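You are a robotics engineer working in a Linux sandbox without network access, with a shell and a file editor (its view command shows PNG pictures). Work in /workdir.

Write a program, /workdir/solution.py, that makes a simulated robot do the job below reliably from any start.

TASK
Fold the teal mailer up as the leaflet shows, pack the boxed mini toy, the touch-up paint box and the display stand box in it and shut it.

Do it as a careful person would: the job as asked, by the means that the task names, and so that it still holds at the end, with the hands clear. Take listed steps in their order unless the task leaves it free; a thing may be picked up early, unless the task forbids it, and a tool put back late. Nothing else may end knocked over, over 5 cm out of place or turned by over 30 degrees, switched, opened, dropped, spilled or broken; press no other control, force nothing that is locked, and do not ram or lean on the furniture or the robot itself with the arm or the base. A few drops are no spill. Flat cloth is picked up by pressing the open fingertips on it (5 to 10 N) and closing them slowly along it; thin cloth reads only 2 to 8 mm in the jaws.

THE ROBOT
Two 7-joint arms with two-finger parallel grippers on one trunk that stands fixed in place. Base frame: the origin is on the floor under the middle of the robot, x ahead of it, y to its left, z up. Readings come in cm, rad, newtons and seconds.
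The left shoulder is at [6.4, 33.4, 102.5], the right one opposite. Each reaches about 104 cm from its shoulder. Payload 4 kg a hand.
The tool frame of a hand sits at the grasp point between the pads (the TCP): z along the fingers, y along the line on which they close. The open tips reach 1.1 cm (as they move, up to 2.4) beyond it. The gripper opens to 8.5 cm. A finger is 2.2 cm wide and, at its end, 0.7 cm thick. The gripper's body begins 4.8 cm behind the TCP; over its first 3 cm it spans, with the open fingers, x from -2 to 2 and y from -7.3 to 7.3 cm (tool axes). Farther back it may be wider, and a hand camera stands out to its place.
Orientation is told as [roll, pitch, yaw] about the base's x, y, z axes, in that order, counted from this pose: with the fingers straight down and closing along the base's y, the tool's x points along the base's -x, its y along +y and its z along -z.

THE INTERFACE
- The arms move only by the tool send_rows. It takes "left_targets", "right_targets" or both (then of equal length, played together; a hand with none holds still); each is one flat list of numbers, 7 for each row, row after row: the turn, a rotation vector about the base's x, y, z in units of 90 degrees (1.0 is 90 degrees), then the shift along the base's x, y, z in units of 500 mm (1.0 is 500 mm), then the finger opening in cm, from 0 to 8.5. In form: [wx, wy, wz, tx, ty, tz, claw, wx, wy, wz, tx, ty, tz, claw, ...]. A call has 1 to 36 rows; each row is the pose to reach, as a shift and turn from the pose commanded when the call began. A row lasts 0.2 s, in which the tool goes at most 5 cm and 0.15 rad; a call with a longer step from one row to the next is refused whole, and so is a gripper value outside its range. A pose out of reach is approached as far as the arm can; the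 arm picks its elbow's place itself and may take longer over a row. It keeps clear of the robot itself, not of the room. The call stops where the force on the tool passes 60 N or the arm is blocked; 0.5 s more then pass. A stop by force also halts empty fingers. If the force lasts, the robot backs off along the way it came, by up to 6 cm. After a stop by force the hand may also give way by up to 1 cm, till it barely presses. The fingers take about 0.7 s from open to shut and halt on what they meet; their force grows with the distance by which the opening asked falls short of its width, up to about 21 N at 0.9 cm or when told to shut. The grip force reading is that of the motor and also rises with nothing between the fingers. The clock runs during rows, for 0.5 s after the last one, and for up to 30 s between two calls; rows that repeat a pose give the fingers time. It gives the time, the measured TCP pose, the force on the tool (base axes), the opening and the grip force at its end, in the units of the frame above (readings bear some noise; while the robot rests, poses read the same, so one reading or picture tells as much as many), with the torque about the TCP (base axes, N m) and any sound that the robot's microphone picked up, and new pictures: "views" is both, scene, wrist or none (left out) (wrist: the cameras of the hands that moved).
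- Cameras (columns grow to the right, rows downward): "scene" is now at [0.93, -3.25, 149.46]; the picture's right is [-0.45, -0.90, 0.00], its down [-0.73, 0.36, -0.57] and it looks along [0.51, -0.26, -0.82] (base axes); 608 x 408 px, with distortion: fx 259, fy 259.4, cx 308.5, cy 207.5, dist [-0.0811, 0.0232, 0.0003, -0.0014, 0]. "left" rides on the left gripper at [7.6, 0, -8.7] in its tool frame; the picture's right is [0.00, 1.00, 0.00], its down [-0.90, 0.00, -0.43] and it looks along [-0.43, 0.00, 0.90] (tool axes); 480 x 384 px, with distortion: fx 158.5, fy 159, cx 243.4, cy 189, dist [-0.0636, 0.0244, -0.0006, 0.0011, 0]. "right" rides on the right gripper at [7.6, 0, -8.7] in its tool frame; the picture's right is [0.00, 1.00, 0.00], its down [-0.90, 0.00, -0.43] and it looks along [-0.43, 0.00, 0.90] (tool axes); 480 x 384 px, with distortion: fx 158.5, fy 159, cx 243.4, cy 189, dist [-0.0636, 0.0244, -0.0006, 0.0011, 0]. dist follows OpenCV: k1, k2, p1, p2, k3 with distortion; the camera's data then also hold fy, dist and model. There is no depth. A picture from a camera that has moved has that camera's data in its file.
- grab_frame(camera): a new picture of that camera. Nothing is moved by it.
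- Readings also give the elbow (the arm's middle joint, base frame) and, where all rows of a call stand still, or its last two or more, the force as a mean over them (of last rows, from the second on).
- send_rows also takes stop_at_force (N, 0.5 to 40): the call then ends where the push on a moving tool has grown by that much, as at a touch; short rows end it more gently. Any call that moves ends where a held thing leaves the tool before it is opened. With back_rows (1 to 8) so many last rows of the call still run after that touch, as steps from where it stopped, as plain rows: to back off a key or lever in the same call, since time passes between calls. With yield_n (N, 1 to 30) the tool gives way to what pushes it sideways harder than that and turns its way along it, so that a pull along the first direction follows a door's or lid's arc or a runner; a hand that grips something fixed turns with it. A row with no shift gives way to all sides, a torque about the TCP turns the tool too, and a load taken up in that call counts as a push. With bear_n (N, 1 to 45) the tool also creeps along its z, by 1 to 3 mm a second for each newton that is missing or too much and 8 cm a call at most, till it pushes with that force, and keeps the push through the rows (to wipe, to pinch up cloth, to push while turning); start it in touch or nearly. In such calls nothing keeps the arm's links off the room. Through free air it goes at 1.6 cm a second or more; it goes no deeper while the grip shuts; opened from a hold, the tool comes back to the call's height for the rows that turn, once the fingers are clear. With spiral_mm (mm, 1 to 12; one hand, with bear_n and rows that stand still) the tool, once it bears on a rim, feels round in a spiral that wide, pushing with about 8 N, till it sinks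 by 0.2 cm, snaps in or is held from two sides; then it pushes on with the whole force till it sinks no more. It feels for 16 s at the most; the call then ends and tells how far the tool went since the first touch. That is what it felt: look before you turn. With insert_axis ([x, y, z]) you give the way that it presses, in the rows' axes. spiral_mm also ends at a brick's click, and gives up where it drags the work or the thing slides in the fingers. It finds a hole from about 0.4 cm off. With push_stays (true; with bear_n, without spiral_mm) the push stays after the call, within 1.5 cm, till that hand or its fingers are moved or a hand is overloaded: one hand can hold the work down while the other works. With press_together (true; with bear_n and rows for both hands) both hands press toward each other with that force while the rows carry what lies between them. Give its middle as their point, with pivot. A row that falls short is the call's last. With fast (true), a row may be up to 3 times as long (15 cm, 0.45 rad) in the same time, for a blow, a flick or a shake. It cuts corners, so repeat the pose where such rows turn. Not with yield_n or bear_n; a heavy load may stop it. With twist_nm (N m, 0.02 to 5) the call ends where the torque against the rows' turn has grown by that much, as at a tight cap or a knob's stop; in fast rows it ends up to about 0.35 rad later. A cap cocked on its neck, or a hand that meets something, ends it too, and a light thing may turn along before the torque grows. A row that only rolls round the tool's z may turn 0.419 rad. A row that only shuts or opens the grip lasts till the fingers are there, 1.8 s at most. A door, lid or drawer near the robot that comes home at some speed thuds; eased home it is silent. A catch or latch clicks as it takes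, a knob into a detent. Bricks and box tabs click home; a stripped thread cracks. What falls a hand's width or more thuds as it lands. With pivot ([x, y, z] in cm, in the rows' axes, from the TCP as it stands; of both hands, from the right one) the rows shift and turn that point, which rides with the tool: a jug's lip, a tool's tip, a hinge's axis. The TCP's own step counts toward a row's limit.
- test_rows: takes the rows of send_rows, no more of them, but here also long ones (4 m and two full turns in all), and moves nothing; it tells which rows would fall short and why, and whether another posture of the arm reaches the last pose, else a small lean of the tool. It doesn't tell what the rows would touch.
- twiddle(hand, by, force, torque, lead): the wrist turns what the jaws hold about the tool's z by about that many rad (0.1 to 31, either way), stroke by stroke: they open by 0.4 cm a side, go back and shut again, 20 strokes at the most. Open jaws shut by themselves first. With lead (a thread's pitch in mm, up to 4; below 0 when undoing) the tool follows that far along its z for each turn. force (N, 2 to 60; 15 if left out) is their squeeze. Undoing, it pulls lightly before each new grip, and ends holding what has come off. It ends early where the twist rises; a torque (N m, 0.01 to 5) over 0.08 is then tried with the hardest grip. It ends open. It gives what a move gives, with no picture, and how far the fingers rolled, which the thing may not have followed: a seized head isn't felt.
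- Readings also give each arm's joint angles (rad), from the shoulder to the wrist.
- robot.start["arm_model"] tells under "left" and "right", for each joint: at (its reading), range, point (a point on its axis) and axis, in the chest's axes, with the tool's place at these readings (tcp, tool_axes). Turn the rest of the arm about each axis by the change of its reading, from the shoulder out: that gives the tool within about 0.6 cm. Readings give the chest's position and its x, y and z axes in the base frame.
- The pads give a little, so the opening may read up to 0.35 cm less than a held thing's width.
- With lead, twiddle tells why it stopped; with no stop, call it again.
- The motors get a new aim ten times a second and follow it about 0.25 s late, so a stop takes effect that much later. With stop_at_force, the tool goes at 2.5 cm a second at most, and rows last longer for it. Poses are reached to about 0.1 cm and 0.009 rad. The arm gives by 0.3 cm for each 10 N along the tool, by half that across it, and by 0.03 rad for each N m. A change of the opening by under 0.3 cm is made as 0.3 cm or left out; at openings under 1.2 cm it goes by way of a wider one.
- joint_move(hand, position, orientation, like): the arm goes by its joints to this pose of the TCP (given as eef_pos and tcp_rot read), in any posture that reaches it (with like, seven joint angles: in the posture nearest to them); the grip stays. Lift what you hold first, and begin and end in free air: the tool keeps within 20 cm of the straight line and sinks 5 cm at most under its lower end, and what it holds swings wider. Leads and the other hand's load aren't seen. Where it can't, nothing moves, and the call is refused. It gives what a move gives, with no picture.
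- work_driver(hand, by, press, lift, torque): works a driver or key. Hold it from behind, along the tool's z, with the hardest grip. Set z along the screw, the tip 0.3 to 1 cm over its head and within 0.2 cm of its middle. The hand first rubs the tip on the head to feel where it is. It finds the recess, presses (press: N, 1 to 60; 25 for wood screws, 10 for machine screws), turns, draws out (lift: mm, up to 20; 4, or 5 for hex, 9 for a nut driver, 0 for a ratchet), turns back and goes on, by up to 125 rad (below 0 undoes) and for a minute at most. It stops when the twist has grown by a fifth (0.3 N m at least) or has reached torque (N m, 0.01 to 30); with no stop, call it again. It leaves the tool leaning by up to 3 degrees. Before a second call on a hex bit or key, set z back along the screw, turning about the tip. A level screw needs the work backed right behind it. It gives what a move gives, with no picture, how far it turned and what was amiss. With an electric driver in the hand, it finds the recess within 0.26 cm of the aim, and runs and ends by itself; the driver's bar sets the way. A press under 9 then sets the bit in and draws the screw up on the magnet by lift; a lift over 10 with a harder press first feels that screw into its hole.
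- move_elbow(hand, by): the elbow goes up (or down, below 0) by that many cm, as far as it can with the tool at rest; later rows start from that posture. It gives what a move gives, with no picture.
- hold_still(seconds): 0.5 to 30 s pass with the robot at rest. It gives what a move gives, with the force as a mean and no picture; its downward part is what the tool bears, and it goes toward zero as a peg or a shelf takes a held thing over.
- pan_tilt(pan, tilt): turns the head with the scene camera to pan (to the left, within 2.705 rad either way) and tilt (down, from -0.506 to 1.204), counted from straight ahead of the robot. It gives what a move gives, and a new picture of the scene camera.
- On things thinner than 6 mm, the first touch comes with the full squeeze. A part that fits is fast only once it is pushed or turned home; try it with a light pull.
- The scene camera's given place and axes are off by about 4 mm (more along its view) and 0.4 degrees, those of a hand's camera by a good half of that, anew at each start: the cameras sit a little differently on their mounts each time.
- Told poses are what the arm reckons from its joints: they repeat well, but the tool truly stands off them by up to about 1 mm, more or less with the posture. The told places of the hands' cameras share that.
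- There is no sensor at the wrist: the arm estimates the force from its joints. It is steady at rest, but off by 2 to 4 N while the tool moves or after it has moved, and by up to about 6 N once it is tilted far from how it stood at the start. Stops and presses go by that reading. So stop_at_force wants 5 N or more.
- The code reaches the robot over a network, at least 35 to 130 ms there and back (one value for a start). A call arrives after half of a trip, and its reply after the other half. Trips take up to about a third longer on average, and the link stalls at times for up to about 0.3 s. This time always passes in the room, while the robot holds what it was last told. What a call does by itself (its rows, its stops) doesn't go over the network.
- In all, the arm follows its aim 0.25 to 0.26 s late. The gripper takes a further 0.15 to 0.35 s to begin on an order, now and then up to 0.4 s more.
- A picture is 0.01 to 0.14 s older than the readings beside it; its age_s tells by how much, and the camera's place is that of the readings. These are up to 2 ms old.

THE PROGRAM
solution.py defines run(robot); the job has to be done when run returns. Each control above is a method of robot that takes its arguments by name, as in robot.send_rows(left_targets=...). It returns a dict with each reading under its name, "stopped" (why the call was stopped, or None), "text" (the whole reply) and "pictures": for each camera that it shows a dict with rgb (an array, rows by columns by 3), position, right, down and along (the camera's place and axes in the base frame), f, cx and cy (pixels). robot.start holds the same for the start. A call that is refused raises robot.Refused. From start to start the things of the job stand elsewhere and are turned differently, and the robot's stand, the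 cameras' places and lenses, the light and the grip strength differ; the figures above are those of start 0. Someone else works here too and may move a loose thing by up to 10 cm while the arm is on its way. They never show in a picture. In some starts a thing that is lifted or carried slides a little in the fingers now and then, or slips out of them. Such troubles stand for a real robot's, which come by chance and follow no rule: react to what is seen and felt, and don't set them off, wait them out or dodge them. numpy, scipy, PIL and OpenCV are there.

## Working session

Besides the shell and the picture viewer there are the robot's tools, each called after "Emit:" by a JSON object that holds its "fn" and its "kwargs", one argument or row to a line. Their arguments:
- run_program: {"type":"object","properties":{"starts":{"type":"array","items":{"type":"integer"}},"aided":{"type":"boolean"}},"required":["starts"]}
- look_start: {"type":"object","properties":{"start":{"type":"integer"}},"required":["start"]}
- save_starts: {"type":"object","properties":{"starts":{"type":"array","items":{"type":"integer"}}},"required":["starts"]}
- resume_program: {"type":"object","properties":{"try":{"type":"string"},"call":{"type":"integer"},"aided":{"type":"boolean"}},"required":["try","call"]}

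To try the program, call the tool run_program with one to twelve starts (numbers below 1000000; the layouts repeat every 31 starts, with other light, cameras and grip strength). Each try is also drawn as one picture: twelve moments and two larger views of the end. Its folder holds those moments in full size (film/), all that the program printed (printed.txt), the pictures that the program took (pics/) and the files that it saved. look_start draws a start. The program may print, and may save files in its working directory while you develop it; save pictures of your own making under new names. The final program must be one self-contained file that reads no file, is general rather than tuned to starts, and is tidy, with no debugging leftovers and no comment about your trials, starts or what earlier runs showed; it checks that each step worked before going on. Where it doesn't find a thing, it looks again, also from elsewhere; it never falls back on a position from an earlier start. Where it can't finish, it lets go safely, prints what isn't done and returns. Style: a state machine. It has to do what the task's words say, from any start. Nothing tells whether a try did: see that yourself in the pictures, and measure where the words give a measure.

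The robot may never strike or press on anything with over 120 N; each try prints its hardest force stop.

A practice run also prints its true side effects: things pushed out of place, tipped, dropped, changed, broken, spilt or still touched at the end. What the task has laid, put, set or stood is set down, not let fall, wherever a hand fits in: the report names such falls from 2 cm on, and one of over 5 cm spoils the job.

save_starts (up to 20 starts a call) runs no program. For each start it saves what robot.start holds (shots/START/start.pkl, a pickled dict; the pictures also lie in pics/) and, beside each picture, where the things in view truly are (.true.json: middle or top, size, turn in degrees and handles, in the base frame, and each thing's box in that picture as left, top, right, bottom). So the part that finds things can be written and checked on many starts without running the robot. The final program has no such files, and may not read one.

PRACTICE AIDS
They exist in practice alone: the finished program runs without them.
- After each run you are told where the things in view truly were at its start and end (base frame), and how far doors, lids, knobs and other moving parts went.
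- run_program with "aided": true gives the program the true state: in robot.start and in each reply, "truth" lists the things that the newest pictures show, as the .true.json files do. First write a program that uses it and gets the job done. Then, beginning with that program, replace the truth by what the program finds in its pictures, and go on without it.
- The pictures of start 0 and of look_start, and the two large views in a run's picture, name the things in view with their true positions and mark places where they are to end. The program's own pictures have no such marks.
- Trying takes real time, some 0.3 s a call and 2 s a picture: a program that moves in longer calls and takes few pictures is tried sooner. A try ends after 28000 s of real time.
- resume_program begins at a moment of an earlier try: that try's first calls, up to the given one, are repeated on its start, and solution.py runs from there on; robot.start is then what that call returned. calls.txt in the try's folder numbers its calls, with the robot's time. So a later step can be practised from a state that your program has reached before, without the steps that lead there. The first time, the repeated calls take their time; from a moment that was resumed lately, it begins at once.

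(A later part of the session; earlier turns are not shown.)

```bash
cd /workdir && sed -n 1,380p src/f_job.py
```

```text
# ---------------------------------------------------------------- the job

CREASE_RANGE = {'back': (0, 100), 'front': (0, 100), 'lid': (-20, 95), 'flap': (0, 120)}
SHUT_SIDE = ('outer', 'top', 'inner')
SPRUNG_SIDE = (52, 37, 66)
WALLS_UP = {'front': 90, 'back': 89, **{(part, s): 90 for s in SIDES for part in ('front ear', 'back ear') + SHUT_SIDE}}
BACK_BENDS = (171, 168, 171, 175)
CARRY_HEIGHT = 3.2
DOUBTFUL, CERTAIN = 0.79, 0.84
PACKING_SIDE = {'display stand box': 1, 'touch-up paint box': -1, 'boxed mini toy': 0}


class Job:
    """A state machine. Each state first checks what was last seen: where its aim is met it names the
    next state, and otherwise it acts, looks again and stays."""

    TRIES = {'clear the way': 11, 'overhang': 6, 'ears': 8, 'side walls': 6, 'pack': 14,
             'lid place': 8, 'wings': 11, 'flap': 8, 'shut': 11}

    def __init__(self, robot):
        self.robot, self.hands = robot, Hands(robot)
        self.states = {'survey': self.survey, 'clear the way': self.clear_the_way, 'overhang': self.overhang,
                       'back crease': self.back_crease, 'front wall': self.front_wall,
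                       'work place': self.work_place, 'back wall': self.back_wall, 'ears': self.ears,
                       'side walls': self.side_walls, 'pack': self.pack, 'lid place': self.lid_place,
                       'wings': self.wings, 'flap': self.flap, 'shut': self.shut, 'press home': self.press_home}
        self.state, self.tries = 'survey', Counter()
        self.frame = self.doubted = self.table = self.planner = self.carried = None
        self.mounts, self.seen = {}, []
        self.angles, self.loose = {'lid': 0}, []
        self.items, self.packed, self.locked = {}, [], []

    def run(self):
        while self.state != 'done':
            self.tries[self.state] += 1
            if self.tries[self.state] > self.TRIES.get(self.state, 4) + 1:
                names = list(self.states)
                print('Not done:', ', '.join(names[names.index(self.state):]))
                return
            try:
                self.state = self.states[self.state]() or self.state
            except (Trouble, self.robot.Refused) as trouble:
                print(f'{self.state}: {trouble}')
                self.recover()
        print('The mailer is folded, packed and shut.')

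    def recover(self):
        if self.planner:
            sides = sorted(SIDES, key=lambda s: self.hands.force(s)[2])
            for step in (self.put_down, *(partial(self.let_go, s) for s in sides), self.look):
                try:
                    step()
                except (Trouble, self.robot.Refused) as trouble:
                    print(f'recovering: {trouble}')

    # ---- looking

    def view(self, camera='scene'):
        picture = self.robot.grab_frame(camera=camera)['pictures'][camera]
        return View(picture, self.hands.solids(), camera, self.mounts.get(camera, np.zeros(6)))

    def views(self):
        return [self.view(camera) for camera in CAMERAS]

    def card(self, frame=None, angles=None):
        outlines = mailer_outlines(frame or self.frame, self.angles if angles is None else angles)
        return np.vstack([cover(outline) for outline in outlines])

    def item_points(self, but=None):
        tops = [item.frame.to_base(cover(item_corners(item.size)[[1, 3, 7, 5]]) - (0, 0, drop))
                for name, item in self.items.items() if name != but for drop in (0, 1)]
        return np.vstack(tops + [np.zeros((0, 3))])

    def scenery(self, but=None):
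        return np.vstack([self.card(), self.item_points(but)])

    def stand_by(self, sides=SIDES):
        for s in sorted(sides, key=lambda s: self.hands.sent[s].p[2]):
            goal = self.planner.look_pose(s, self.frame, self.card())
            if length(goal.p - self.hands.sent[s].p) > 2.5 or self.hands.sent[s].w:
                self.travel(s, goal)

    def look(self):
        """Brings both hands aside, and finds the mailer and the angles of its loose creases."""
        for _ in range(3):
            if self.angles.get('rocked'):
                self.settle()
            self.stand_by()
            views = self.seen = self.views()
            if not self.measure(views):
                last, shifts = self.frame, product(*[(0, -4, 4, -8, 8, -12, 12)] * 2, (0, -15, 15, -30, 30))
                places = [last.moved(*shift) for shift in shifts]
                self.frame = search_mailer(views[0], places, self.angles, self.table.leaflet)
                if not self.measure(views):
                    self.frame = last
            elif not self.angles.get('rocked'):
                return views
        raise Trouble('the mailer does not look as it should')

    def settle(self):
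        """Presses the base of a blank that has rocked back onto its lid down again."""
        def worth(pin):
            room = self.planner.room(poses_of(pin), self.frame.origin, self.frame.yaw)[0]
            return min(3, room) - self.hands.sent[pin.side].p[2] / 50
        pin = max((pin_base(s) for s in SIDES), key=worth)
        self.get_ready(pin.side, [raised(pin.pose, 5)])
        self.go(pin.side, [pin.pose], 0.6)
        self.angles['rocked'] = 0
        self.lift(pin.side, 6)

    def measure(self, views):
        """Fits the mailer's place and its loose creases to the views; tells whether they agree with it."""
        matches = mailer_matches(views, self.frame, self.angles, self.table.leaflet, 9, 2)
        frame, angles = self.frame, dict(self.angles)

        def score(change):
            return sum(m.score(mailer_outlines(frame, {**angles, **change})) for m in matches)
        for _ in range(2):
            if 10 < angles.get('back', 0) < 55:
                angles['rocked'] = max((0, 1), key=lambda rocked: score({'rocked': rocked}))
            for crease in self.loose:
                low, high = CREASE_RANGE.get(crease, (-10, 100))
                expected = self.angles.get(crease, 0)
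                angles[crease] = max([expected] + list(range(low, high + 1, 10)),
                                     key=lambda a: score({crease: a}) - min(30, abs(a - expected)))
            frame, angles = fit_mailer(matches, frame, angles, self.loose)
        agrees = (agreement(matches, frame, angles) or 0) > 0.75
        if agrees:
            self.frame, self.angles = frame, angles
        return agrees

    def check_unmoved(self):
        """Judges by the head's camera, or by an idle hand's where an arm is in the head's way.
        An alarm that the next look has shown to be false is not given again at that place."""
        for camera in ['scene'] + [HAND[s] for s in SIDES if self.idle(s)]:
            matches = mailer_matches([self.view(camera)], self.frame, self.angles, self.table.leaflet, 6, 2)
            fit = agreement(matches, self.frame, self.angles)
            if fit is not None:
                frame = fit_mailer(matches, self.frame, self.angles)[0]
                better = (agreement(matches, frame, self.angles) or 0) > fit + 0.03 and frame.apart(self.frame) > 1.5
                if (fit < 0.62 or better) and not (self.doubted and self.doubted.apart(self.frame) < 0.8):
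                    self.doubted = self.frame
                    raise Trouble('the mailer has moved')
                return

    def on_the_table(self, point):
        boxed = self.locked and self.in_the_box(point)
        return self.table.inside(point) > -25 and self.table.gap(point) > 0 and not boxed

    def in_the_box(self, points):
        return box_distance(self.frame.from_base(points)[..., :2], (-8.6, -6), (8.6, 6)) < 0

    def is_packed(self, name, views):
        """An item that was set in counts unless it shows only outside; one that was lost, if it shows only inside."""
        if name in self.items:
            return False
        patches = [shrink(view.item_colour(name) & enclosed(view.teal()), 1) for view in views]
        inside = any(self.in_the_box(view.lift(patch, 2)).sum() > 12 for view, patch in zip(views, patches))
        outside = any(trust(find_item(view, name, self.on_the_table)) > DOUBTFUL for view in views)
        return (inside or not outside) if name in self.packed else (inside and not outside)

    def find_items(self, views, needed=ITEMS):
        """Finds the items on the table; for those that are needed it looks from other places too."""
        sure = set(self.packed) | {name for name, item in self.items.items() if item.close_up}
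        least = {name: DOUBTFUL * (name in self.items) for name in ITEMS}
        for swing in (0, 35, -35):
            for s in SIDES if swing else ():
                pose, spin = self.planner.look_pose(s, self.frame, self.card()), rz(swing * s)
                pose = Pose(self.frame.origin + spin @ (pose.p - self.frame.origin) + (0, 0, 8), spin @ pose.R, 0)
                if self.planner.hand_room(s, pose) > 0:
                    self.travel(s, pose)
            for name, view in product(ITEMS, self.views() if swing else views):
                found = name not in sure and find_item(view, name, self.on_the_table)
                if found and trust(found) > least[name]:
                    self.items[name], least[name] = found, trust(found)
                    sure |= {name} if trust(found) > CERTAIN else set()
            if sure >= set(needed):
                return
        if any(name not in self.items for name in needed):
            raise Trouble('not in sight: ' + ', '.join(name for name in needed if name not in self.items))

    # ---- moving, in the mailer's frame

    def go(self, side, poses, step=1.3, frame=None, touch=None):
        return self.hands.move({side: [(frame or self.frame).place(pose) for pose in poses]}, step, touch)

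    def travel(self, side, goal, but=None, untwist=True):
        """Takes a hand through free air to a goal; the other hand makes way first, if it is idle."""
        if untwist and self.idle(side) and self.hands.twisted(side) and length(goal.p - self.hands.sent[side].p) > 12:
            self.make_way(side, [self.hands.sent[-side]])
        detours = self.frame.to_base([(25 * side, -4, 0), (18 * side, -16, 0), (25 * side, 14, 0)])
        task = side, goal, self.scenery(but), self.table, detours, self.loaded(side)
        route = self.hands.plan(*task)
        if self.idle(-side) and min(self.hands.other_arm_gap(side, pose) for pose in route) < 5:
            self.make_way(-side, route)
            route = self.hands.plan(*task)
        self.hands.follow(side, route, self.table)

    def loaded(self, side):
        return bool(self.carried) and self.carried.side == side

    def idle(self, side):
        return self.hands.sent[side].p[2] > TABLE_Z + 12.5 and not self.loaded(side)

    def make_way(self, side, poses):
        """Takes a hand back, away from these poses of the other one, and untwists its arm there."""
        points = np.vstack([hand_points(pose).reshape(-1, 3)[::7] for pose in poses] + [self.card()])
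        goal = self.planner.aside(side, points)
        if length(goal.p - self.hands.sent[side].p) > 1:
            try:
                self.hands.follow(side, self.hands.plan(side, goal, self.scenery(), self.table), self.table)
            except Trouble:
                if not self.idle(side):
                    raise
                self.hands.unwind(side, goal)
        if self.hands.twisted(side):
            self.hands.unwind(side, goal)

    def approach(self, side, pose, then=()):
        """Goes to a pose by the mailer, and makes sure on the way that the mailer is still there."""
        self.travel(side, self.frame.place(raised(pose, max(3, 10 - pose.p[2]))))
        self.check_unmoved()
        self.get_ready(side, [pose, *then])

    def get_ready(self, side, path):
        """Goes to the start of a path. An arm that could not follow it from there takes another posture, high up."""
        arm, path = self.hands.arms[side], [self.frame.place(pose) for pose in path]
        self.travel(side, path[0])
        if path[1:] and not self.hands.can_follow(side, path[1:], self.table):
            high = raised(path[0], TABLE_Z + 35 - path[0].p[2])
            home = (arm.shoulder - wrist_of(high)) * (1, 1, 0)
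            high = high._replace(p=high.p + home / length(home) * max(0, length(arm.shoulder - wrist_of(high)) - 66))
            self.travel(side, high)
            way = self.hands.rows({side: path}, 5)[side]
            self.hands.unwind(side, high, arm.best_posture([high] + way, self.table))
            self.travel(side, path[0], untwist=False)

    def lift(self, side, height):
        pose = self.hands.sent[side]
        self.hands.move({side: [raised(pose, max(0, TABLE_Z + height - pose.p[2]))]})

    def let_go(self, side):
        """Opens a hand that is at work and draws it back along its fingers, then up."""
        if not self.idle(side) or length(self.frame.from_base(self.hands.sent[side].p)[:2]) < 15:
            self.hands.grip(side, min(8.5, max(self.hands.sent[side].w, self.hands.read(side, 'gripper_width') + 2.5)))
            pose = self.hands.sent[side]
            self.hands.move({side: [pose._replace(p=pose.p - 6 * pose.R[:, 2])]}, 1.5)
            self.lift(side, 13)

    def pin(self, pin):
        self.approach(pin.side, raised(pin.pose, 0.8))
        self.press(pin, self.frame)

    def press(self, pin, frame):
        """An arm that presses down slips away from its shoulder, so it aims back toward it."""
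        home = (frame.from_base(self.hands.arms[pin.side].shoulder) - pin.pose.p) * (1, 1, 0)
        aimed = pin.pose.p + 0.2 * pin.depth * home / length(home) + (0, 0, 2 * HALF_CARD - pin.depth)
        self.go(pin.side, [pin.pose._replace(p=aimed)], 0.6, frame)
        if self.hands.force(pin.side)[2] < 8 * pin.depth - 3:
            raise Trouble('the finger bears on nothing')

    def drag(self, side, start, end):
        """Takes pressing fingertips along from one place of a frame to another, and a little farther, as they slip."""
        pose, beyond = self.hands.sent[side], start.toward(end, 1.3 + 0.8 / start.apart(end))
        self.hands.move({side: [frame.place(start.local(pose)) for frame in way_between(start, beyond)]}, 0.8)
        self.lift(side, pose.p[2] - TABLE_Z + 4)

    def stroke(self, stroke, expected, step=1.3):
        self.get_ready(stroke.side, stroke.out + stroke.back)
        self.go(stroke.side, stroke.out[1:], step)
        self.hands.wait(stroke.seconds)
        self.go(stroke.side, stroke.back, 2)
        self.angles.update(expected)

    def around_front_wall(self, side, lean):
        """Open fingers on either side of the front wall, as it leans."""
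        return on_front_wall(side, 4.5, -6.25 - 5 * cos(min(self.angles['front'], 86)), lean)

    def hold_front_wall(self, side, lean=36, then=()):
        around, grip = self.around_front_wall(side, lean), on_front_wall(side, lean=lean)
        self.approach(side, raised(around, 4.5), [grip, *then])
        self.go(side, [around, grip._replace(p=(around.p + grip.p) / 2, w=1.5), grip], 2)
        if not 0.15 < self.hands.grip(side, 0) < 0.8:
            raise Trouble('the front wall is not in the fingers')

    def release_front_wall(self, side, lean=36):
        around = self.around_front_wall(side, lean)
        self.go(side, [around] * 4 + [raised(around, 6)], 2)

    def carry_mailer(self, place):
        """Slides the mailer to a place by its front wall."""
        def worth(s, lean):
            rooms = [self.planner.hand_room(s, frame.place(on_front_wall(s, lean=lean))) for frame in way]
            return min(rooms + [6]) - lean / 50
        way, leans = way_between(self.frame, place), (36,) if self.angles.get('flap', 0) > 20 else (0, 18, 36)
        side, lean = max(product(SIDES, leans), key=lambda how: worth(*how))
        grip = on_front_wall(side, lean=lean)
        self.make_way(-side, [frame.place(grip) for frame in way])
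        path = [self.frame.local(frame.place(raised(grip, 0.2))) for frame in way]
        self.hold_front_wall(side, lean, path)
        self.go(side, path + [raised(path[-1], -0.2)], 1.0)
        self.frame = place
        self.release_front_wall(side, lean)
        self.look()

    # ---- handling the items

    def close_look(self, name, side):
        """An item that lies under a hand, as that hand's camera or else the head sees it."""
        expected = self.items.pop(name).frame
        for camera in (HAND[side], 'scene'):
            view = self.view(camera)
            found = find_item(view, name, lambda point: length(point - expected.origin) < 16)
            if found and found.in_sight > 0.6:
                found = found if camera == 'scene' else fit_top(view, found)
                yaw = expected.yaw + wrap(2 * (found.frame.yaw - expected.yaw)) / 2
                self.items[name] = found._replace(frame=Frame(found.frame.x, found.frame.y, yaw), close_up=True)
                return self.items[name]
        raise Trouble(f'the {name} is gone')

    def pick(self, name, grasp):
        """Takes an item up, after a last look at it from close by."""
        item, side = self.items[name], grasp.side
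        hover = drawn_back(grasp.pose)
        self.travel(side, item.frame.place(hover), but=name)
        seen = self.close_look(name, side)
        in_reach = self.planner.hand_room(side, seen.frame.place(grasp.pose)) > -0.3
        if seen.frame.apart(item.frame, 3) > 2.5 or seen.size != item.size or not in_reach:
            raise Trouble(f'the {name} is not where it seemed to be')
        self.items[name] = seen._replace(close_up=False)
        if self.go(side, [hover, grasp.pose], 1, seen.frame, touch=8):
            raise Trouble(f'the fingers met something by the {name}')
        if not self.hands.clasp(side, grasp.width):
            raise Trouble(f'the {name} is not in the fingers')
        self.carried = grasp
        del self.items[name]
        self.hands.move({side: [raised(self.hands.sent[side], CARRY_HEIGHT)]}, 1)

    def check_load(self):
        force, width = (self.hands.read(self.carried.side, name) for name in ('gripper_force', 'gripper_width'))
        if force < 0.4 and width < self.carried.width - 0.03:
            raise Trouble('the item has slipped in the fingers')

    def carry(self, goal):
        self.check_load()
        self.travel(self.carried.side, goal._replace(w=self.hands.sent[self.carried.side].w))
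        self.check_load()

    def put_down(self, floor=0.0, spare=2.0):
        """Lowers what is carried, straight down, till it stands, and lets go of it."""
        if self.carried:
            (side, held, width), pose = self.carried, self.hands.sent[self.carried.side]
            self.carried = None
            for above, step in ((0.4, 0.6), (-0.1, 0.12)):
                goal = raised(pose, TABLE_Z + floor + held.p[2] + above - pose.p[2])
                if self.hands.move({side: [goal]}, step, touch=7):
                    break
            self.hands.grip(side, min(8.5, width + spare))
            self.hands.move({side: [raised(self.hands.sent[side], 3)]}, 1)

    def shift_item(self, name, keep_out, mailer):
        return self.park(name, keep_out, mailer) or self.fetch(name)

    def park(self, name, keep_out, mailer):
        """Sets an item down where it is out of the way and can be packed from."""
        item, others = self.items[name], [item for other, item in self.items.items() if other != name]
        later = np.vstack([self.card(mailer, WALLS_UP), self.item_points(name)])
        grasp, place = self.planner.parking(item, others, keep_out, self.scenery(name), later)
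        if not grasp:
            return False
        self.pick(name, grasp)
        self.carry(place.place(raised(grasp.pose, CARRY_HEIGHT)))
        self.put_down()
        self.items[name] = item._replace(frame=place, close_up=False)
        return True

    def fetch(self, name):
        """Draws an item that lies too far off to be grasped nearer, with the fingertips on its top."""
```

```bash
cd /workdir && sed -n 381,722p src/f_job.py
```

```text
        item = self.items[name]
        fetching = self.planner.fetching(item, self.scenery(name))
        if not fetching:
            return False
        pin, place = fetching
        self.travel(pin.side, item.frame.place(drawn_back(pin.pose._replace(w=7))), but=name)
        seen = self.close_look(name, pin.side)
        if seen.frame.apart(item.frame, 0) > 2:
            raise Trouble(f'the {name} is not where it seemed to be')
        del self.items[name]
        start = Frame(seen.frame.x, seen.frame.y, item.frame.yaw)
        self.go(pin.side, [drawn_back(pin.pose), raised(pin.pose, 0.8)], frame=start)
        self.press(pin, start)
        self.drag(pin.side, start, place)
        return True

    # ---- the states

    def survey(self):
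        """Finds the blank, the table and the items, and tunes the cameras on the blank."""
        self.mounts = {}
        for pan in (None, 0, -0.7, 0.7):
            if pan is not None:
                self.hands.take_in(self.robot.pan_tilt(pan=pan, tilt=0.9))
            first = self.views()
            self.frame = find_blank(first[0])
            if self.frame:
                break
        else:
            raise Trouble('the mailer is not in sight')
        self.mounts, self.frame = tune_cameras(first, self.frame)
        self.table, before = Table(first[0], self.frame), self.frame
        self.planner = Planner(self.hands.arms, self.table)
        views = self.look()
        self.mounts, self.frame = tune_cameras(views + first if self.frame.apart(before) < 1 else views, self.frame)
        self.table = self.planner.table = Table(views[0], self.frame)
        self.find_items(views)
        return 'clear the way'

    def outlines_of_items(self):
        return {name: item.frame.to_base(footprint(item.size)) for name, item in self.items.items()}

    def clear_the_way(self):
        """While the blank is still flat, moves the items that would be run over or be hard to reach later."""
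        if len(self.items) < len(ITEMS):
            self.find_items(self.look())
        outlines = self.outlines_of_items()
        tour = self.planner.tour(self.planner.edge_place(self.frame, outlines.values())[0], outlines.values())
        way, place = tour[:1] + [frame for leg in zip(tour, tour[1:]) for frame in way_between(*leg)], tour[-1]

        def keep_out(points):
            return np.min([footprint_gap(way_between(self.frame, tour[0]), FLAT_PARTS, points),
                           footprint_gap(way, LOW_PARTS, points) - 1,
                           footprint_gap(tour[1:] or tour, WORK_PARTS, points)], axis=0)
        for name in sorted(self.items, key=lambda n: length(self.items[n].frame.origin)):
            later = np.vstack([self.card(place, WALLS_UP), self.item_points(name)])
            if keep_out(outlines[name]).min() < -0.3 or self.planner.packing_room(self.items[name], later) < 0.3:
                if self.tries[self.state] < self.TRIES[self.state] and self.shift_item(name, keep_out, place):
                    self.find_items(self.look())
                    return None
        return 'overhang'

    def overhang(self):
        """Drags the blank till its front sticks out over the table's edge."""
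        place, side = self.planner.edge_place(self.frame, self.outlines_of_items().values(),
                                              4 if self.tries[self.state] == 1 else 1)
        if self.planner.short_of_edge(self.frame, side) < 0.3 and place.apart(self.frame, 20) < 3:
            return 'back crease'
        turning = abs(place.yaw - self.frame.yaw) > 1
        pin = max((pin_for_drag(s, 8 if turning else 4) for s in SIDES), key=lambda pin: min(
            self.planner.room(poses_of(pin), frame.origin, frame.yaw)[0] for frame in (self.frame, place)))
        self.stand_by([-pin.side])
        self.pin(pin)
        self.drag(pin.side, self.frame, place)
        self.frame = place
        self.look()
        return None

    def front_side(self):
        def worth(s):
            room = self.planner.room_for(front_work, s, self.frame.origin, self.frame.yaw)[0]
            return min(room, 3) - 4 * max(0, self.planner.short_of_edge(self.frame, s))
        return max(SIDES, key=worth)

    def back_crease(self):
        """Breaks the back crease, so that the lid stands off the table and a finger can get under it."""
        self.loose, s = ['back'], self.front_side()
        if self.planner.short_of_edge(self.frame, s) > 1:
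            return 'overhang'
        if self.angles.get('back', 0) > 17:
            return 'front wall'
        self.pin(pin_back_wall(-s))
        self.stroke(swing_stroke(s), {})
        self.lift(s, 13)
        self.lift(-s, 8)
        self.angles.update({'back': 30, 'rocked': 1})
        self.look()
        return None

    def front_wall(self):
        self.loose, s = ['front', 'back'], self.front_side()
        angle, tries = self.angles.get('front', 0), self.tries[self.state]
        if angle > (72 if tries < 3 else 64):
            return 'work place'
        if angle < 35 and self.planner.short_of_edge(self.frame, s) > 1:
            return 'overhang'
        self.pin(pin_base(-s))
        self.stroke(front_stroke(s, angle, min(160, 145 + 5 * tries)), {'front': 78}, 1.0)
        self.lift(-s, 9)
        self.look()
        return None

    def make_room(self, steps, enough=LEAST_ROOM):
        """Unless the mailer has enough room for these steps, slides it to where it has more; tells whether it did."""
        place = self.planner.work_place(self.frame, steps, self.outlines_of_items().values(), enough)
        if place:
            self.carry_mailer(place)
        return bool(place)

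    def work_place(self):
        return None if self.tries[self.state] < 4 and self.make_room(WALL_STEPS, AMPLE_ROOM) else 'back wall'

    def back_wall(self):
        self.loose, tries = ['back', 'front'], self.tries[self.state]
        if self.angles['back'] > (92 if tries < 4 else 89 if tries < 5 else 80):
            return 'ears'
        self.make_room([BACK_STEP])
        s = self.planner.best_side(BACK_STEP, self.frame)
        self.pin(pin_side(-s))
        self.stroke(back_stroke(s, self.angles['back'], BACK_BENDS[min(tries, 4) - 1]), {'back': 90}, 1.8)
        self.lift(-s, 5)
        self.look()
        return None

    def ears(self):
        self.loose = ['back', 'front']
        self.angles.update(ear_angles(self.seen, self.frame, self.angles))
        for s in SIDES:
            walls = [wall for wall in ('back', 'front') if self.angles[wall + ' ear', s] < 62]
            if walls:
                self.make_room([EAR_STEP[s]])
                self.pin(pin_by_ears(-s))
                for wall in walls:
                    self.stroke(ear_stroke(s, wall, self.angles[wall]), {(wall + ' ear', s): 85})
                self.lift(-s, 5)
                self.look()
                return None
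        return 'side walls'

    def side_walls(self):
        """Rolls each side's strip up and over the ears, till its tabs click into the base. A strip that
        has not caught springs open, so one that stays shut counts too, once it is pressed again."""
        if len(self.locked) == 2:
            return 'pack'
        s = -self.locked[0] if self.locked else -1
        outer, top, inner = (self.angles.get((part, s), 0) for part in SHUT_SIDE)
        shut, curled = outer > 75 and top + inner > 130, top + inner > 35
        if not self.locked and not curled:
            self.square_back_wall()
        self.make_room([ROLL_STEP[s]])
        self.stand_by()
        self.hold_front_wall(-s)
        clicks, self.loose = self.hands.clicks, [('outer', s), ('inner', s), 'back', 'front']
        try:
            if curled:
                path = [raised(on_side_wall(s, 5), z) for z in (6.5, 0)] if shut else second_rolling_path(s)
                self.get_ready(s, path)
                self.go(s, path[1:], 0.9)
            else:
                self.roll(s)
            self.lock(s)
        finally:
            if shut or self.hands.clicks > clicks:
                self.locked.append(s)
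                self.loose = [('wing', 1), ('wing', -1)]
                self.angles.update({key: 90 for key in WALLS_UP if key in ('front', 'back') or key[1] == s})
        self.release_front_wall(-s)
        self.look()
        return None

    def square_back_wall(self):
        self.make_room([BACK_STEP])
        s = self.planner.best_side(BACK_STEP, self.frame)
        self.pin(pin_side(-s))
        self.stroke(nudge_stroke(s, self.angles['back']), {'back': 90})
        self.lift(-s, 5)

    def roll(self, s):
        """The hand on the front wall tips the blank, so that the other one gets under the strip and can roll it."""
        under, lifting, standing = raising_paths(s)
        angle, pivot = (9.5, 9.4) if self.locked else (7, 22.5)
        self.get_ready(s, under + lifting + standing + rolling_path(s))
        self.go(-s, [tipped(-s, angle, pivot)], 0.5)
        self.go(s, under[1:])
        self.hands.move({-s: [self.frame.place(tipped(-s, a, pivot)) for a in (angle / 2, 0)],
                         s: [self.frame.place(pose) for pose in lifting]}, 1.0)
        self.go(s, standing, 1.5)
        self.go(s, rolling_path(s), 0.9)

    def lock(self, s):
        """Pinches a rolled wall, rocks it till its tabs have slid over their slots, and presses on its top."""
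        if not 0.6 < self.hands.grip(s, 0) < 4:
            raise Trouble('the side wall is not in the fingers')
        self.angles.update({(part, s): angle for part, angle in zip(SHUT_SIDE, SPRUNG_SIDE)})
        for rock in (8, 8, 10, 12, 14, 16):
            if self.hands.read(s, 'gripper_width') > 1.15:
                self.go(s, [on_side_wall(s, 0, share * rock) for share in (1, -1, -1, 0, 0)], 0.4)
        self.go(s, [on_side_wall(s, 0, rock) for rock in (0, 16, 16, 0, 0)], 0.4)
        self.hands.grip(s, 3)
        self.go(s, [raised(on_side_wall(s, 3), 6.5), over_side_wall(s, 8)], 2)
        with suppress(Trouble):
            self.go(s, [over_side_wall(s, 6.9), over_side_wall(s, 4.9)], 0.5, touch=36)
            self.hands.wait(4)
        self.go(s, [over_side_wall(s, z) for z in (8, 10)])

    def pack(self):
        """Sets the two low boxes in and slides them to the sides, then sets the toy between them."""
        views = self.look()
        self.packed = [name for name in ITEMS if self.is_packed(name, views)]
        name = next((name for name in PACKING_SIDE if name not in self.packed), None)
        if not name:
            return 'lid place'
        self.find_items(views, [name])
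        grasps = [grasp for _, grasp in self.planner.packing_grasps(self.items[name], self.scenery(name))]
        usable = [grasp for grasp in grasps
                  if self.planner.room_for(pack_work, grasp.side, self.frame.origin, self.frame.yaw)[0] > 0]
        if usable:
            self.set_in(name, usable[0])
        elif not (grasps and self.make_room([Step(pack_work, (grasps[0].side,))])):
            if not self.shift_item(name, lambda points: footprint_gap([self.frame], BOX_PARTS, points), self.frame):
                raise Trouble(f'there is no way to take the {name}')
        return None

    def set_in(self, name, grasp):
        s, way, low = grasp.side, PACKING_SIDE[name], grasp.pose.p[2] + 2 * HALF_CARD
        self.pick(name, grasp)
        self.carry(self.frame.place(in_mailer(16 * s, low + 3, y=-1)))
        self.check_unmoved()
        width = self.hands.sent[s].w
        self.go(s, [in_mailer(x, low + z, width) for x, z in ((15 * s, 7.3), (2.1 * way, 7.3), (2.1 * way, 2.5))], 2)
        self.check_load()
        self.put_down(2 * HALF_CARD, 0.7 if way else 0.4)
        self.packed.append(name)
        if way:
            self.go(s, [in_mailer(-1.5 * way, low + 3, y=0.6)] * 4)
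            if not self.go(s, [in_mailer(x * way, 1.0, y=0.6) for x in (-1.5, 1.9)], 0.5, touch=10):
                self.go(s, [in_mailer(1.2 * way, 1.0, y=0.6)])
        self.lift(s, 10)

    def lid_place(self):
        return None if self.tries[self.state] < 4 and self.make_room(LID_STEPS, 1) else 'wings'

    def wings(self):
        for s in SIDES:
            if self.angles.get(('wing', s), 0) < 72:
                self.hold_front_wall(-s)
                self.stroke(wing_stroke(s, self.angles.get(('wing', s), 0)), {('wing', s): 88})
                self.release_front_wall(-s)
                self.look()
                return None
        return 'flap'

    def flap(self):
        self.loose, s = ['flap'], self.planner.best_side(Step(flap_work), self.frame)
        lid, flap = self.angles.get('lid', 0), self.angles.get('flap', 0)
        if flap > 40:
            return 'shut'
        self.hold_front_wall(-s)
        self.get_ready(s, [flap_grip(s, lid, flap, 5, 8)] + flap_path(s, flap))
        self.go(s, [flap_grip(s, lid, flap, 5), flap_grip(s, lid, flap)], 2)
        if self.hands.grip(s, 0) < 0.15:
            raise Trouble('the flap is not in the fingers')
        self.go(s, flap_path(s, flap))
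        self.hands.wait(4)
        self.go(s, [flap_grip(s, -3, 75), flap_grip(s, 0, 57)])
        self.hands.grip(s, 4)
        self.go(s, [flap_grip(s, 0, 57, 4, 9)], 2)
        self.angles.update({'lid': 0, 'flap': 54})
        self.stand_by([s])
        self.release_front_wall(-s)
        self.look()
        return None

    def shut(self):
        """Tucks the flap in and presses the lid down. A lid whose flap missed or whose wing caught is
        stood up for a new go."""
        self.loose, lid, flap = ['lid', 'flap'], self.angles['lid'], self.angles['flap']
        if self.is_shut():
            return 'press home'
        folded = flap > 40 and min(self.angles['wing', s] for s in SIDES) >= 72
        if lid < 12 and not folded:
            return 'lid place'
        missed = (lid > 20 or not folded) and not (lid > 70 and flap > 85)
        step = Step(reopening_work if missed else tuck_work)
        if lid < 12 and self.tries[self.state] > 1 and self.make_room([step], 0):
            return None
        s = self.planner.best_side(step, self.frame)
        self.approach(-s, on_side_top(-s, 8))
        self.go(-s, [on_side_top(-s, 5.7)], 0.5)
        if missed:
            self.stroke(lid_stroke(s, lid, flap), {'lid': 3})
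        else:
            self.tuck(s, lid)
        self.lift(s, 14)
        self.lift(-s, 12)
        self.look()
        return None

    def is_shut(self):
        return self.angles['lid'] > 84 and self.angles['flap'] > 78

    def press_home(self):
        """Presses the lid's front edge level with the walls, from where the mailer has ended up."""
        s = self.planner.best_side(Step(tuck_work), self.frame)
        self.approach(s, on_shut_lid(s, 8))
        self.go(s, [on_shut_lid(s, 7)])
        self.go(s, [on_shut_lid(s, 6.1)], 0.15)
        self.hands.wait(2)
        self.lift(s, 14)
        self.look()
        return 'done' if self.is_shut() else 'shut'

    def tuck(self, s, lid):
        """Where a wing catches on a side wall, the hand goes back the way it came."""
        lowering, entering, pressing = tuck_paths(s, lid)
        if lid > 70:
            self.get_ready(s, [raised(pressing[0], 3)] + pressing)
        else:
            self.get_ready(s, lowering + entering + pressing)
            if self.go(s, lowering[1:], 1.0, touch=19) or length(self.hands.force(s)) > 16:
                height = self.hands.sent[s].p[2] - TABLE_Z
                self.go(s, [pose for pose in lowering[:0:-1] if pose.p[2] > height + 0.5] + lowering[:1])
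                self.angles.update({'lid': 15, ('wing', 1): 70, ('wing', -1): 70})
                return
            self.go(s, entering, 0.4)
        self.go(s, pressing, 0.5)
        self.hands.wait(5)
        self.angles.update({'lid': 90, 'flap': 90, ('wing', 1): 89, ('wing', -1): 89})


def run(robot):
    Job(robot).run()
```

Emit:
{"fn": "save_starts", "kwargs": {
  "starts": [153,1000,1001,1002,1003,1004,1005,1006,1007,1008,1009,1010,1011,1012,1013,1014,1015,1016,1017,1018]
}}

```text
shots/153: start.pkl, pics/000_scene.true.json, pics/000_right.true.json, pics/000_left.true.json
shots/1000: start.pkl, pics/000_scene.true.json, pics/000_right.true.json, pics/000_left.true.json
shots/1001: start.pkl, pics/000_scene.true.json, pics/000_right.true.json, pics/000_left.true.json
shots/1002: start.pkl, pics/000_scene.true.json, pics/000_right.true.json, pics/000_left.true.json
shots/1003: start.pkl, pics/000_scene.true.json, pics/000_right.true.json, pics/000_left.true.json
shots/1004: start.pkl, pics/000_scene.true.json, pics/000_right.true.json, pics/000_left.true.json
shots/1005: start.pkl, pics/000_scene.true.json, pics/000_right.true.json, pics/000_left.true.json
shots/1006: start.pkl, pics/000_scene.true.json, pics/000_right.true.json, pics/000_left.true.json
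shots/1007: start.pkl, pics/000_scene.true.json, pics/000_right.true.json, pics/000_left.true.json
shots/1008: start.pkl, pics/000_scene.true.json, pics/000_right.true.json, pics/000_left.true.json
shots/1009: start.pkl, pics/000_scene.true.json, pics/000_right.true.json, pics/000_left.true.json
shots/1010: start.pkl, pics/000_scene.true.json, pics/000_right.true.json, pics/000_left.true.json
shots/1011: start.pkl, pics/000_scene.true.json, pics/000_right.true.json, pics/000_left.true.json
shots/1012: start.pkl, pics/000_scene.true.json, pics/000_right.true.json, pics/000_left.true.json
shots/1013: start.pkl, pics/000_scene.true.json, pics/000_right.true.json, pics/000_left.true.json
shots/1014: start.pkl, pics/000_scene.true.json, pics/000_right.true.json, pics/000_left.true.json
shots/1015: start.pkl, pics/000_scene.true.json, pics/000_right.true.json, pics/000_left.true.json
shots/1016: start.pkl, pics/000_scene.true.json, pics/000_right.true.json, pics/000_left.true.json
shots/1017: start.pkl, pics/000_scene.true.json, pics/000_right.true.json, pics/000_left.true.json
shots/1018: start.pkl, pics/000_scene.true.json, pics/000_right.true.json, pics/000_left.true.json
```

Emit:
{"fn": "save_starts", "kwargs": {
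  "starts": [1019,1020,1021,1022,1023,1024,1025,1026,1027,1028,1029,1030,1031,1032,1033,1034,1035,1036,1037,1038]
}}

```text
shots/1019: start.pkl, pics/000_scene.true.json, pics/000_right.true.json, pics/000_left.true.json
shots/1020: start.pkl, pics/000_scene.true.json, pics/000_right.true.json, pics/000_left.true.json
shots/1021: start.pkl, pics/000_scene.true.json, pics/000_right.true.json, pics/000_left.true.json
shots/1022: start.pkl, pics/000_scene.true.json, pics/000_right.true.json, pics/000_left.true.json
shots/1023: start.pkl, pics/000_scene.true.json, pics/000_right.true.json, pics/000_left.true.json
shots/1024: start.pkl, pics/000_scene.true.json, pics/000_right.true.json, pics/000_left.true.json
shots/1025: start.pkl, pics/000_scene.true.json, pics/000_right.true.json, pics/000_left.true.json
shots/1026: start.pkl, pics/000_scene.true.json, pics/000_right.true.json, pics/000_left.true.json
shots/1027: start.pkl, pics/000_scene.true.json, pics/000_right.true.json, pics/000_left.true.json
shots/1028: start.pkl, pics/000_scene.true.json, pics/000_right.true.json, pics/000_left.true.json
shots/1029: start.pkl, pics/000_scene.true.json, pics/000_right.true.json, pics/000_left.true.json
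shots/1030: start.pkl, pics/000_scene.true.json, pics/000_right.true.json, pics/000_left.true.json
shots/1031: start.pkl, pics/000_scene.true.json, pics/000_right.true.json, pics/000_left.true.json
shots/1032: start.pkl, pics/000_scene.true.json, pics/000_right.true.json, pics/000_left.true.json
shots/1033: start.pkl, pics/000_scene.true.json, pics/000_right.true.json, pics/000_left.true.json
shots/1034: start.pkl, pics/000_scene.true.json, pics/000_right.true.json, pics/000_left.true.json
shots/1035: start.pkl, pics/000_scene.true.json, pics/000_right.true.json, pics/000_left.true.json
shots/1036: start.pkl, pics/000_scene.true.json, pics/000_right.true.json, pics/000_left.true.json
shots/1037: start.pkl, pics/000_scene.true.json, pics/000_right.true.json, pics/000_left.true.json
shots/1038: start.pkl, pics/000_scene.true.json, pics/000_right.true.json, pics/000_left.true.json
```

Emit:
{"fn": "save_starts", "kwargs": {
  "starts": [1039,1040,1041,1042,1043,1044,1045,1046,1047,1048,1049,1050,1051,1052,1053,1054,1055,1056,1057,1058]
}}

```text
shots/1039: start.pkl, pics/000_scene.true.json, pics/000_right.true.json, pics/000_left.true.json
shots/1040: start.pkl, pics/000_scene.true.json, pics/000_right.true.json, pics/000_left.true.json
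shots/1041: start.pkl, pics/000_scene.true.json, pics/000_right.true.json, pics/000_left.true.json
shots/1042: start.pkl, pics/000_scene.true.json, pics/000_right.true.json, pics/000_left.true.json
shots/1043: start.pkl, pics/000_scene.true.json, pics/000_right.true.json, pics/000_left.true.json
shots/1044: start.pkl, pics/000_scene.true.json, pics/000_right.true.json, pics/000_left.true.json
shots/1045: start.pkl, pics/000_scene.true.json, pics/000_right.true.json, pics/000_left.true.json
shots/1046: start.pkl, pics/000_scene.true.json, pics/000_right.true.json, pics/000_left.true.json
shots/1047: start.pkl, pics/000_scene.true.json, pics/000_right.true.json, pics/000_left.true.json
shots/1048: start.pkl, pics/000_scene.true.json, pics/000_right.true.json, pics/000_left.true.json
shots/1049: start.pkl, pics/000_scene.true.json, pics/000_right.true.json, pics/000_left.true.json
shots/1050: start.pkl, pics/000_scene.true.json, pics/000_right.true.json, pics/000_left.true.json
shots/1051: start.pkl, pics/000_scene.true.json, pics/000_right.true.json, pics/000_left.true.json
shots/1052: start.pkl, pics/000_scene.true.json, pics/000_right.true.json, pics/000_left.true.json
shots/1053: start.pkl, pics/000_scene.true.json, pics/000_right.true.json, pics/000_left.true.json
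shots/1054: start.pkl, pics/000_scene.true.json, pics/000_right.true.json, pics/000_left.true.json
shots/1055: start.pkl, pics/000_scene.true.json, pics/000_right.true.json, pics/000_left.true.json
shots/1056: start.pkl, pics/000_scene.true.json, pics/000_right.true.json, pics/000_left.true.json
shots/1057: start.pkl, pics/000_scene.true.json, pics/000_right.true.json, pics/000_left.true.json
shots/1058: start.pkl, pics/000_scene.true.json, pics/000_right.true.json, pics/000_left.true.json
```

```bash
cd /workdir && cat vt.py | head -60; ls shots | tr '\n' ' '; ls shots/0 shots/0/pics; nproc
```

```text
import pickle,json,sys,time,numpy as np
np.set_printoptions(suppress=True,linewidth=200,precision=2)
for f in('a_geom','b_vision'): exec(open(f'src/{f}.py').read())
def start(n):
    st=pickle.load(open(f'shots/{n}/start.pkl','rb'));T={}
    for c in['scene','left','right']:
        for t in json.load(open(f'shots/{n}/pics/000_{c}.true.json'))['things']: T[t['name']]=t
    return st,T
def boxes(st):
    out=[]
    for h in HAND.values():
        a=Arm(st,h);R=tool_axes(st[h+'_tcp_rot']);w=st[h+'_gripper_width'];p=vec(st[h+'_eef_pos'])+R[:,2]*tip_length(w)
        out+=[box_corners(l-.7,hh+.7)@R.T+p for l,hh in zip(*hand_boxes(w))]
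        out+=[box_corners(x-5.5,x+5.5) for x in a.links(st[h+'_joint angles'])]
    return out
if __name__=='__main__':
  for n in range(31):
    st,T=start(n);t0=time.time();v=View(st['pictures']['scene'],boxes(st));f=find_blank(v);m=T['teal mailer']
    if f is None: print(n,'no blank');continue
    f=fit_mailer(mailer_matches([v],f,{},None,4,3),f,{})[0]
    tr=Frame(*m['centre'][:2],m['yaw']);o=f'{n:2d} dM %.1f %.1f %.1f'%(f.x-tr.x,f.y-tr.y,wrap(f.yaw-tr.yaw))
    v=View(st['pictures']['scene'],boxes(st),(f,tr));tb=Table(v,tr)
    o+=' %.0fx%.0f L%.1f@%.1f'%(tb.width,tb.depth,tb.leaflet_x,tb.leaflet_foot)
    if 'mailer leaflet' in T: c=tb.frame.from_base(T['mailer leaflet']['centre']);o+='[%.1f@%.1f]'%(c[0],c[1]-7.75)
    for k in ITEMS:
        r=find_item(v,k,lambda p:tb.inside(p)>-12 and tb.gap(p)>0);t=T.get(k)
        o+=' |'+('none' if r is None else '%.1f %.1f %.0f q%.2f/%.1f%s'%(r.frame.x-t['centre'][0],r.frame.y-t['centre'][1],wrap(2*(r.frame.yaw-t['yaw']))/2,r.quality,r.in_sight,'' if r.size==ITEMS[k] else 'TIP'))
    print(o,'%.1fs'%(time.time()-t0))
0 1 10 1000 1001 1002 1003 1004 1005 1006 1007 1008 1009 1010 1011 1012 1013 1014 1015 1016 1017 1018 1019 1020 1021 1022 1023 1024 1025 1026 1027 1028 1029 1030 1031 1032 1033 1034 1035 1036 1037 1038 1039 1040 1041 1042 1043 1044 1045 1046 1047 1048 1049 1050 1051 1052 1053 1054 1055 1056 1057 1058 11 12 13 14 15 153 16 17 18 19 2 20 21 22 23 24 25 26 27 28 29 3 30 4 5 6 7 8 9 shots/0:
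pics
start.pkl

shots/0/pics:
000_left.json
000_left.png
000_left.true.json
000_right.json
000_right.png
000_right.true.json
000_scene.json
000_scene.png
000_scene.true.json
2
```

```bash
cd /workdir && cmp final.py solution.py && echo same; cat > tmp/mos.py <<'E'
import sys,numpy as np
from PIL import Image
ims=[np.array(Image.open(f'/workdir/shots/{n}/pics/000_scene.png').convert('RGB').resize((304,204))) for n in sys.argv[1:]]
while len(ims)%5: ims.append(ims[0]*0)
Image.fromarray(np.vstack([np.hstack(ims[i:i+5]) for i in range(0,len(ims),5)])).save('/workdir/v.png')
E
python3 tmp/mos.py 153 $(seq 1000 1023)
```

```text
same
```

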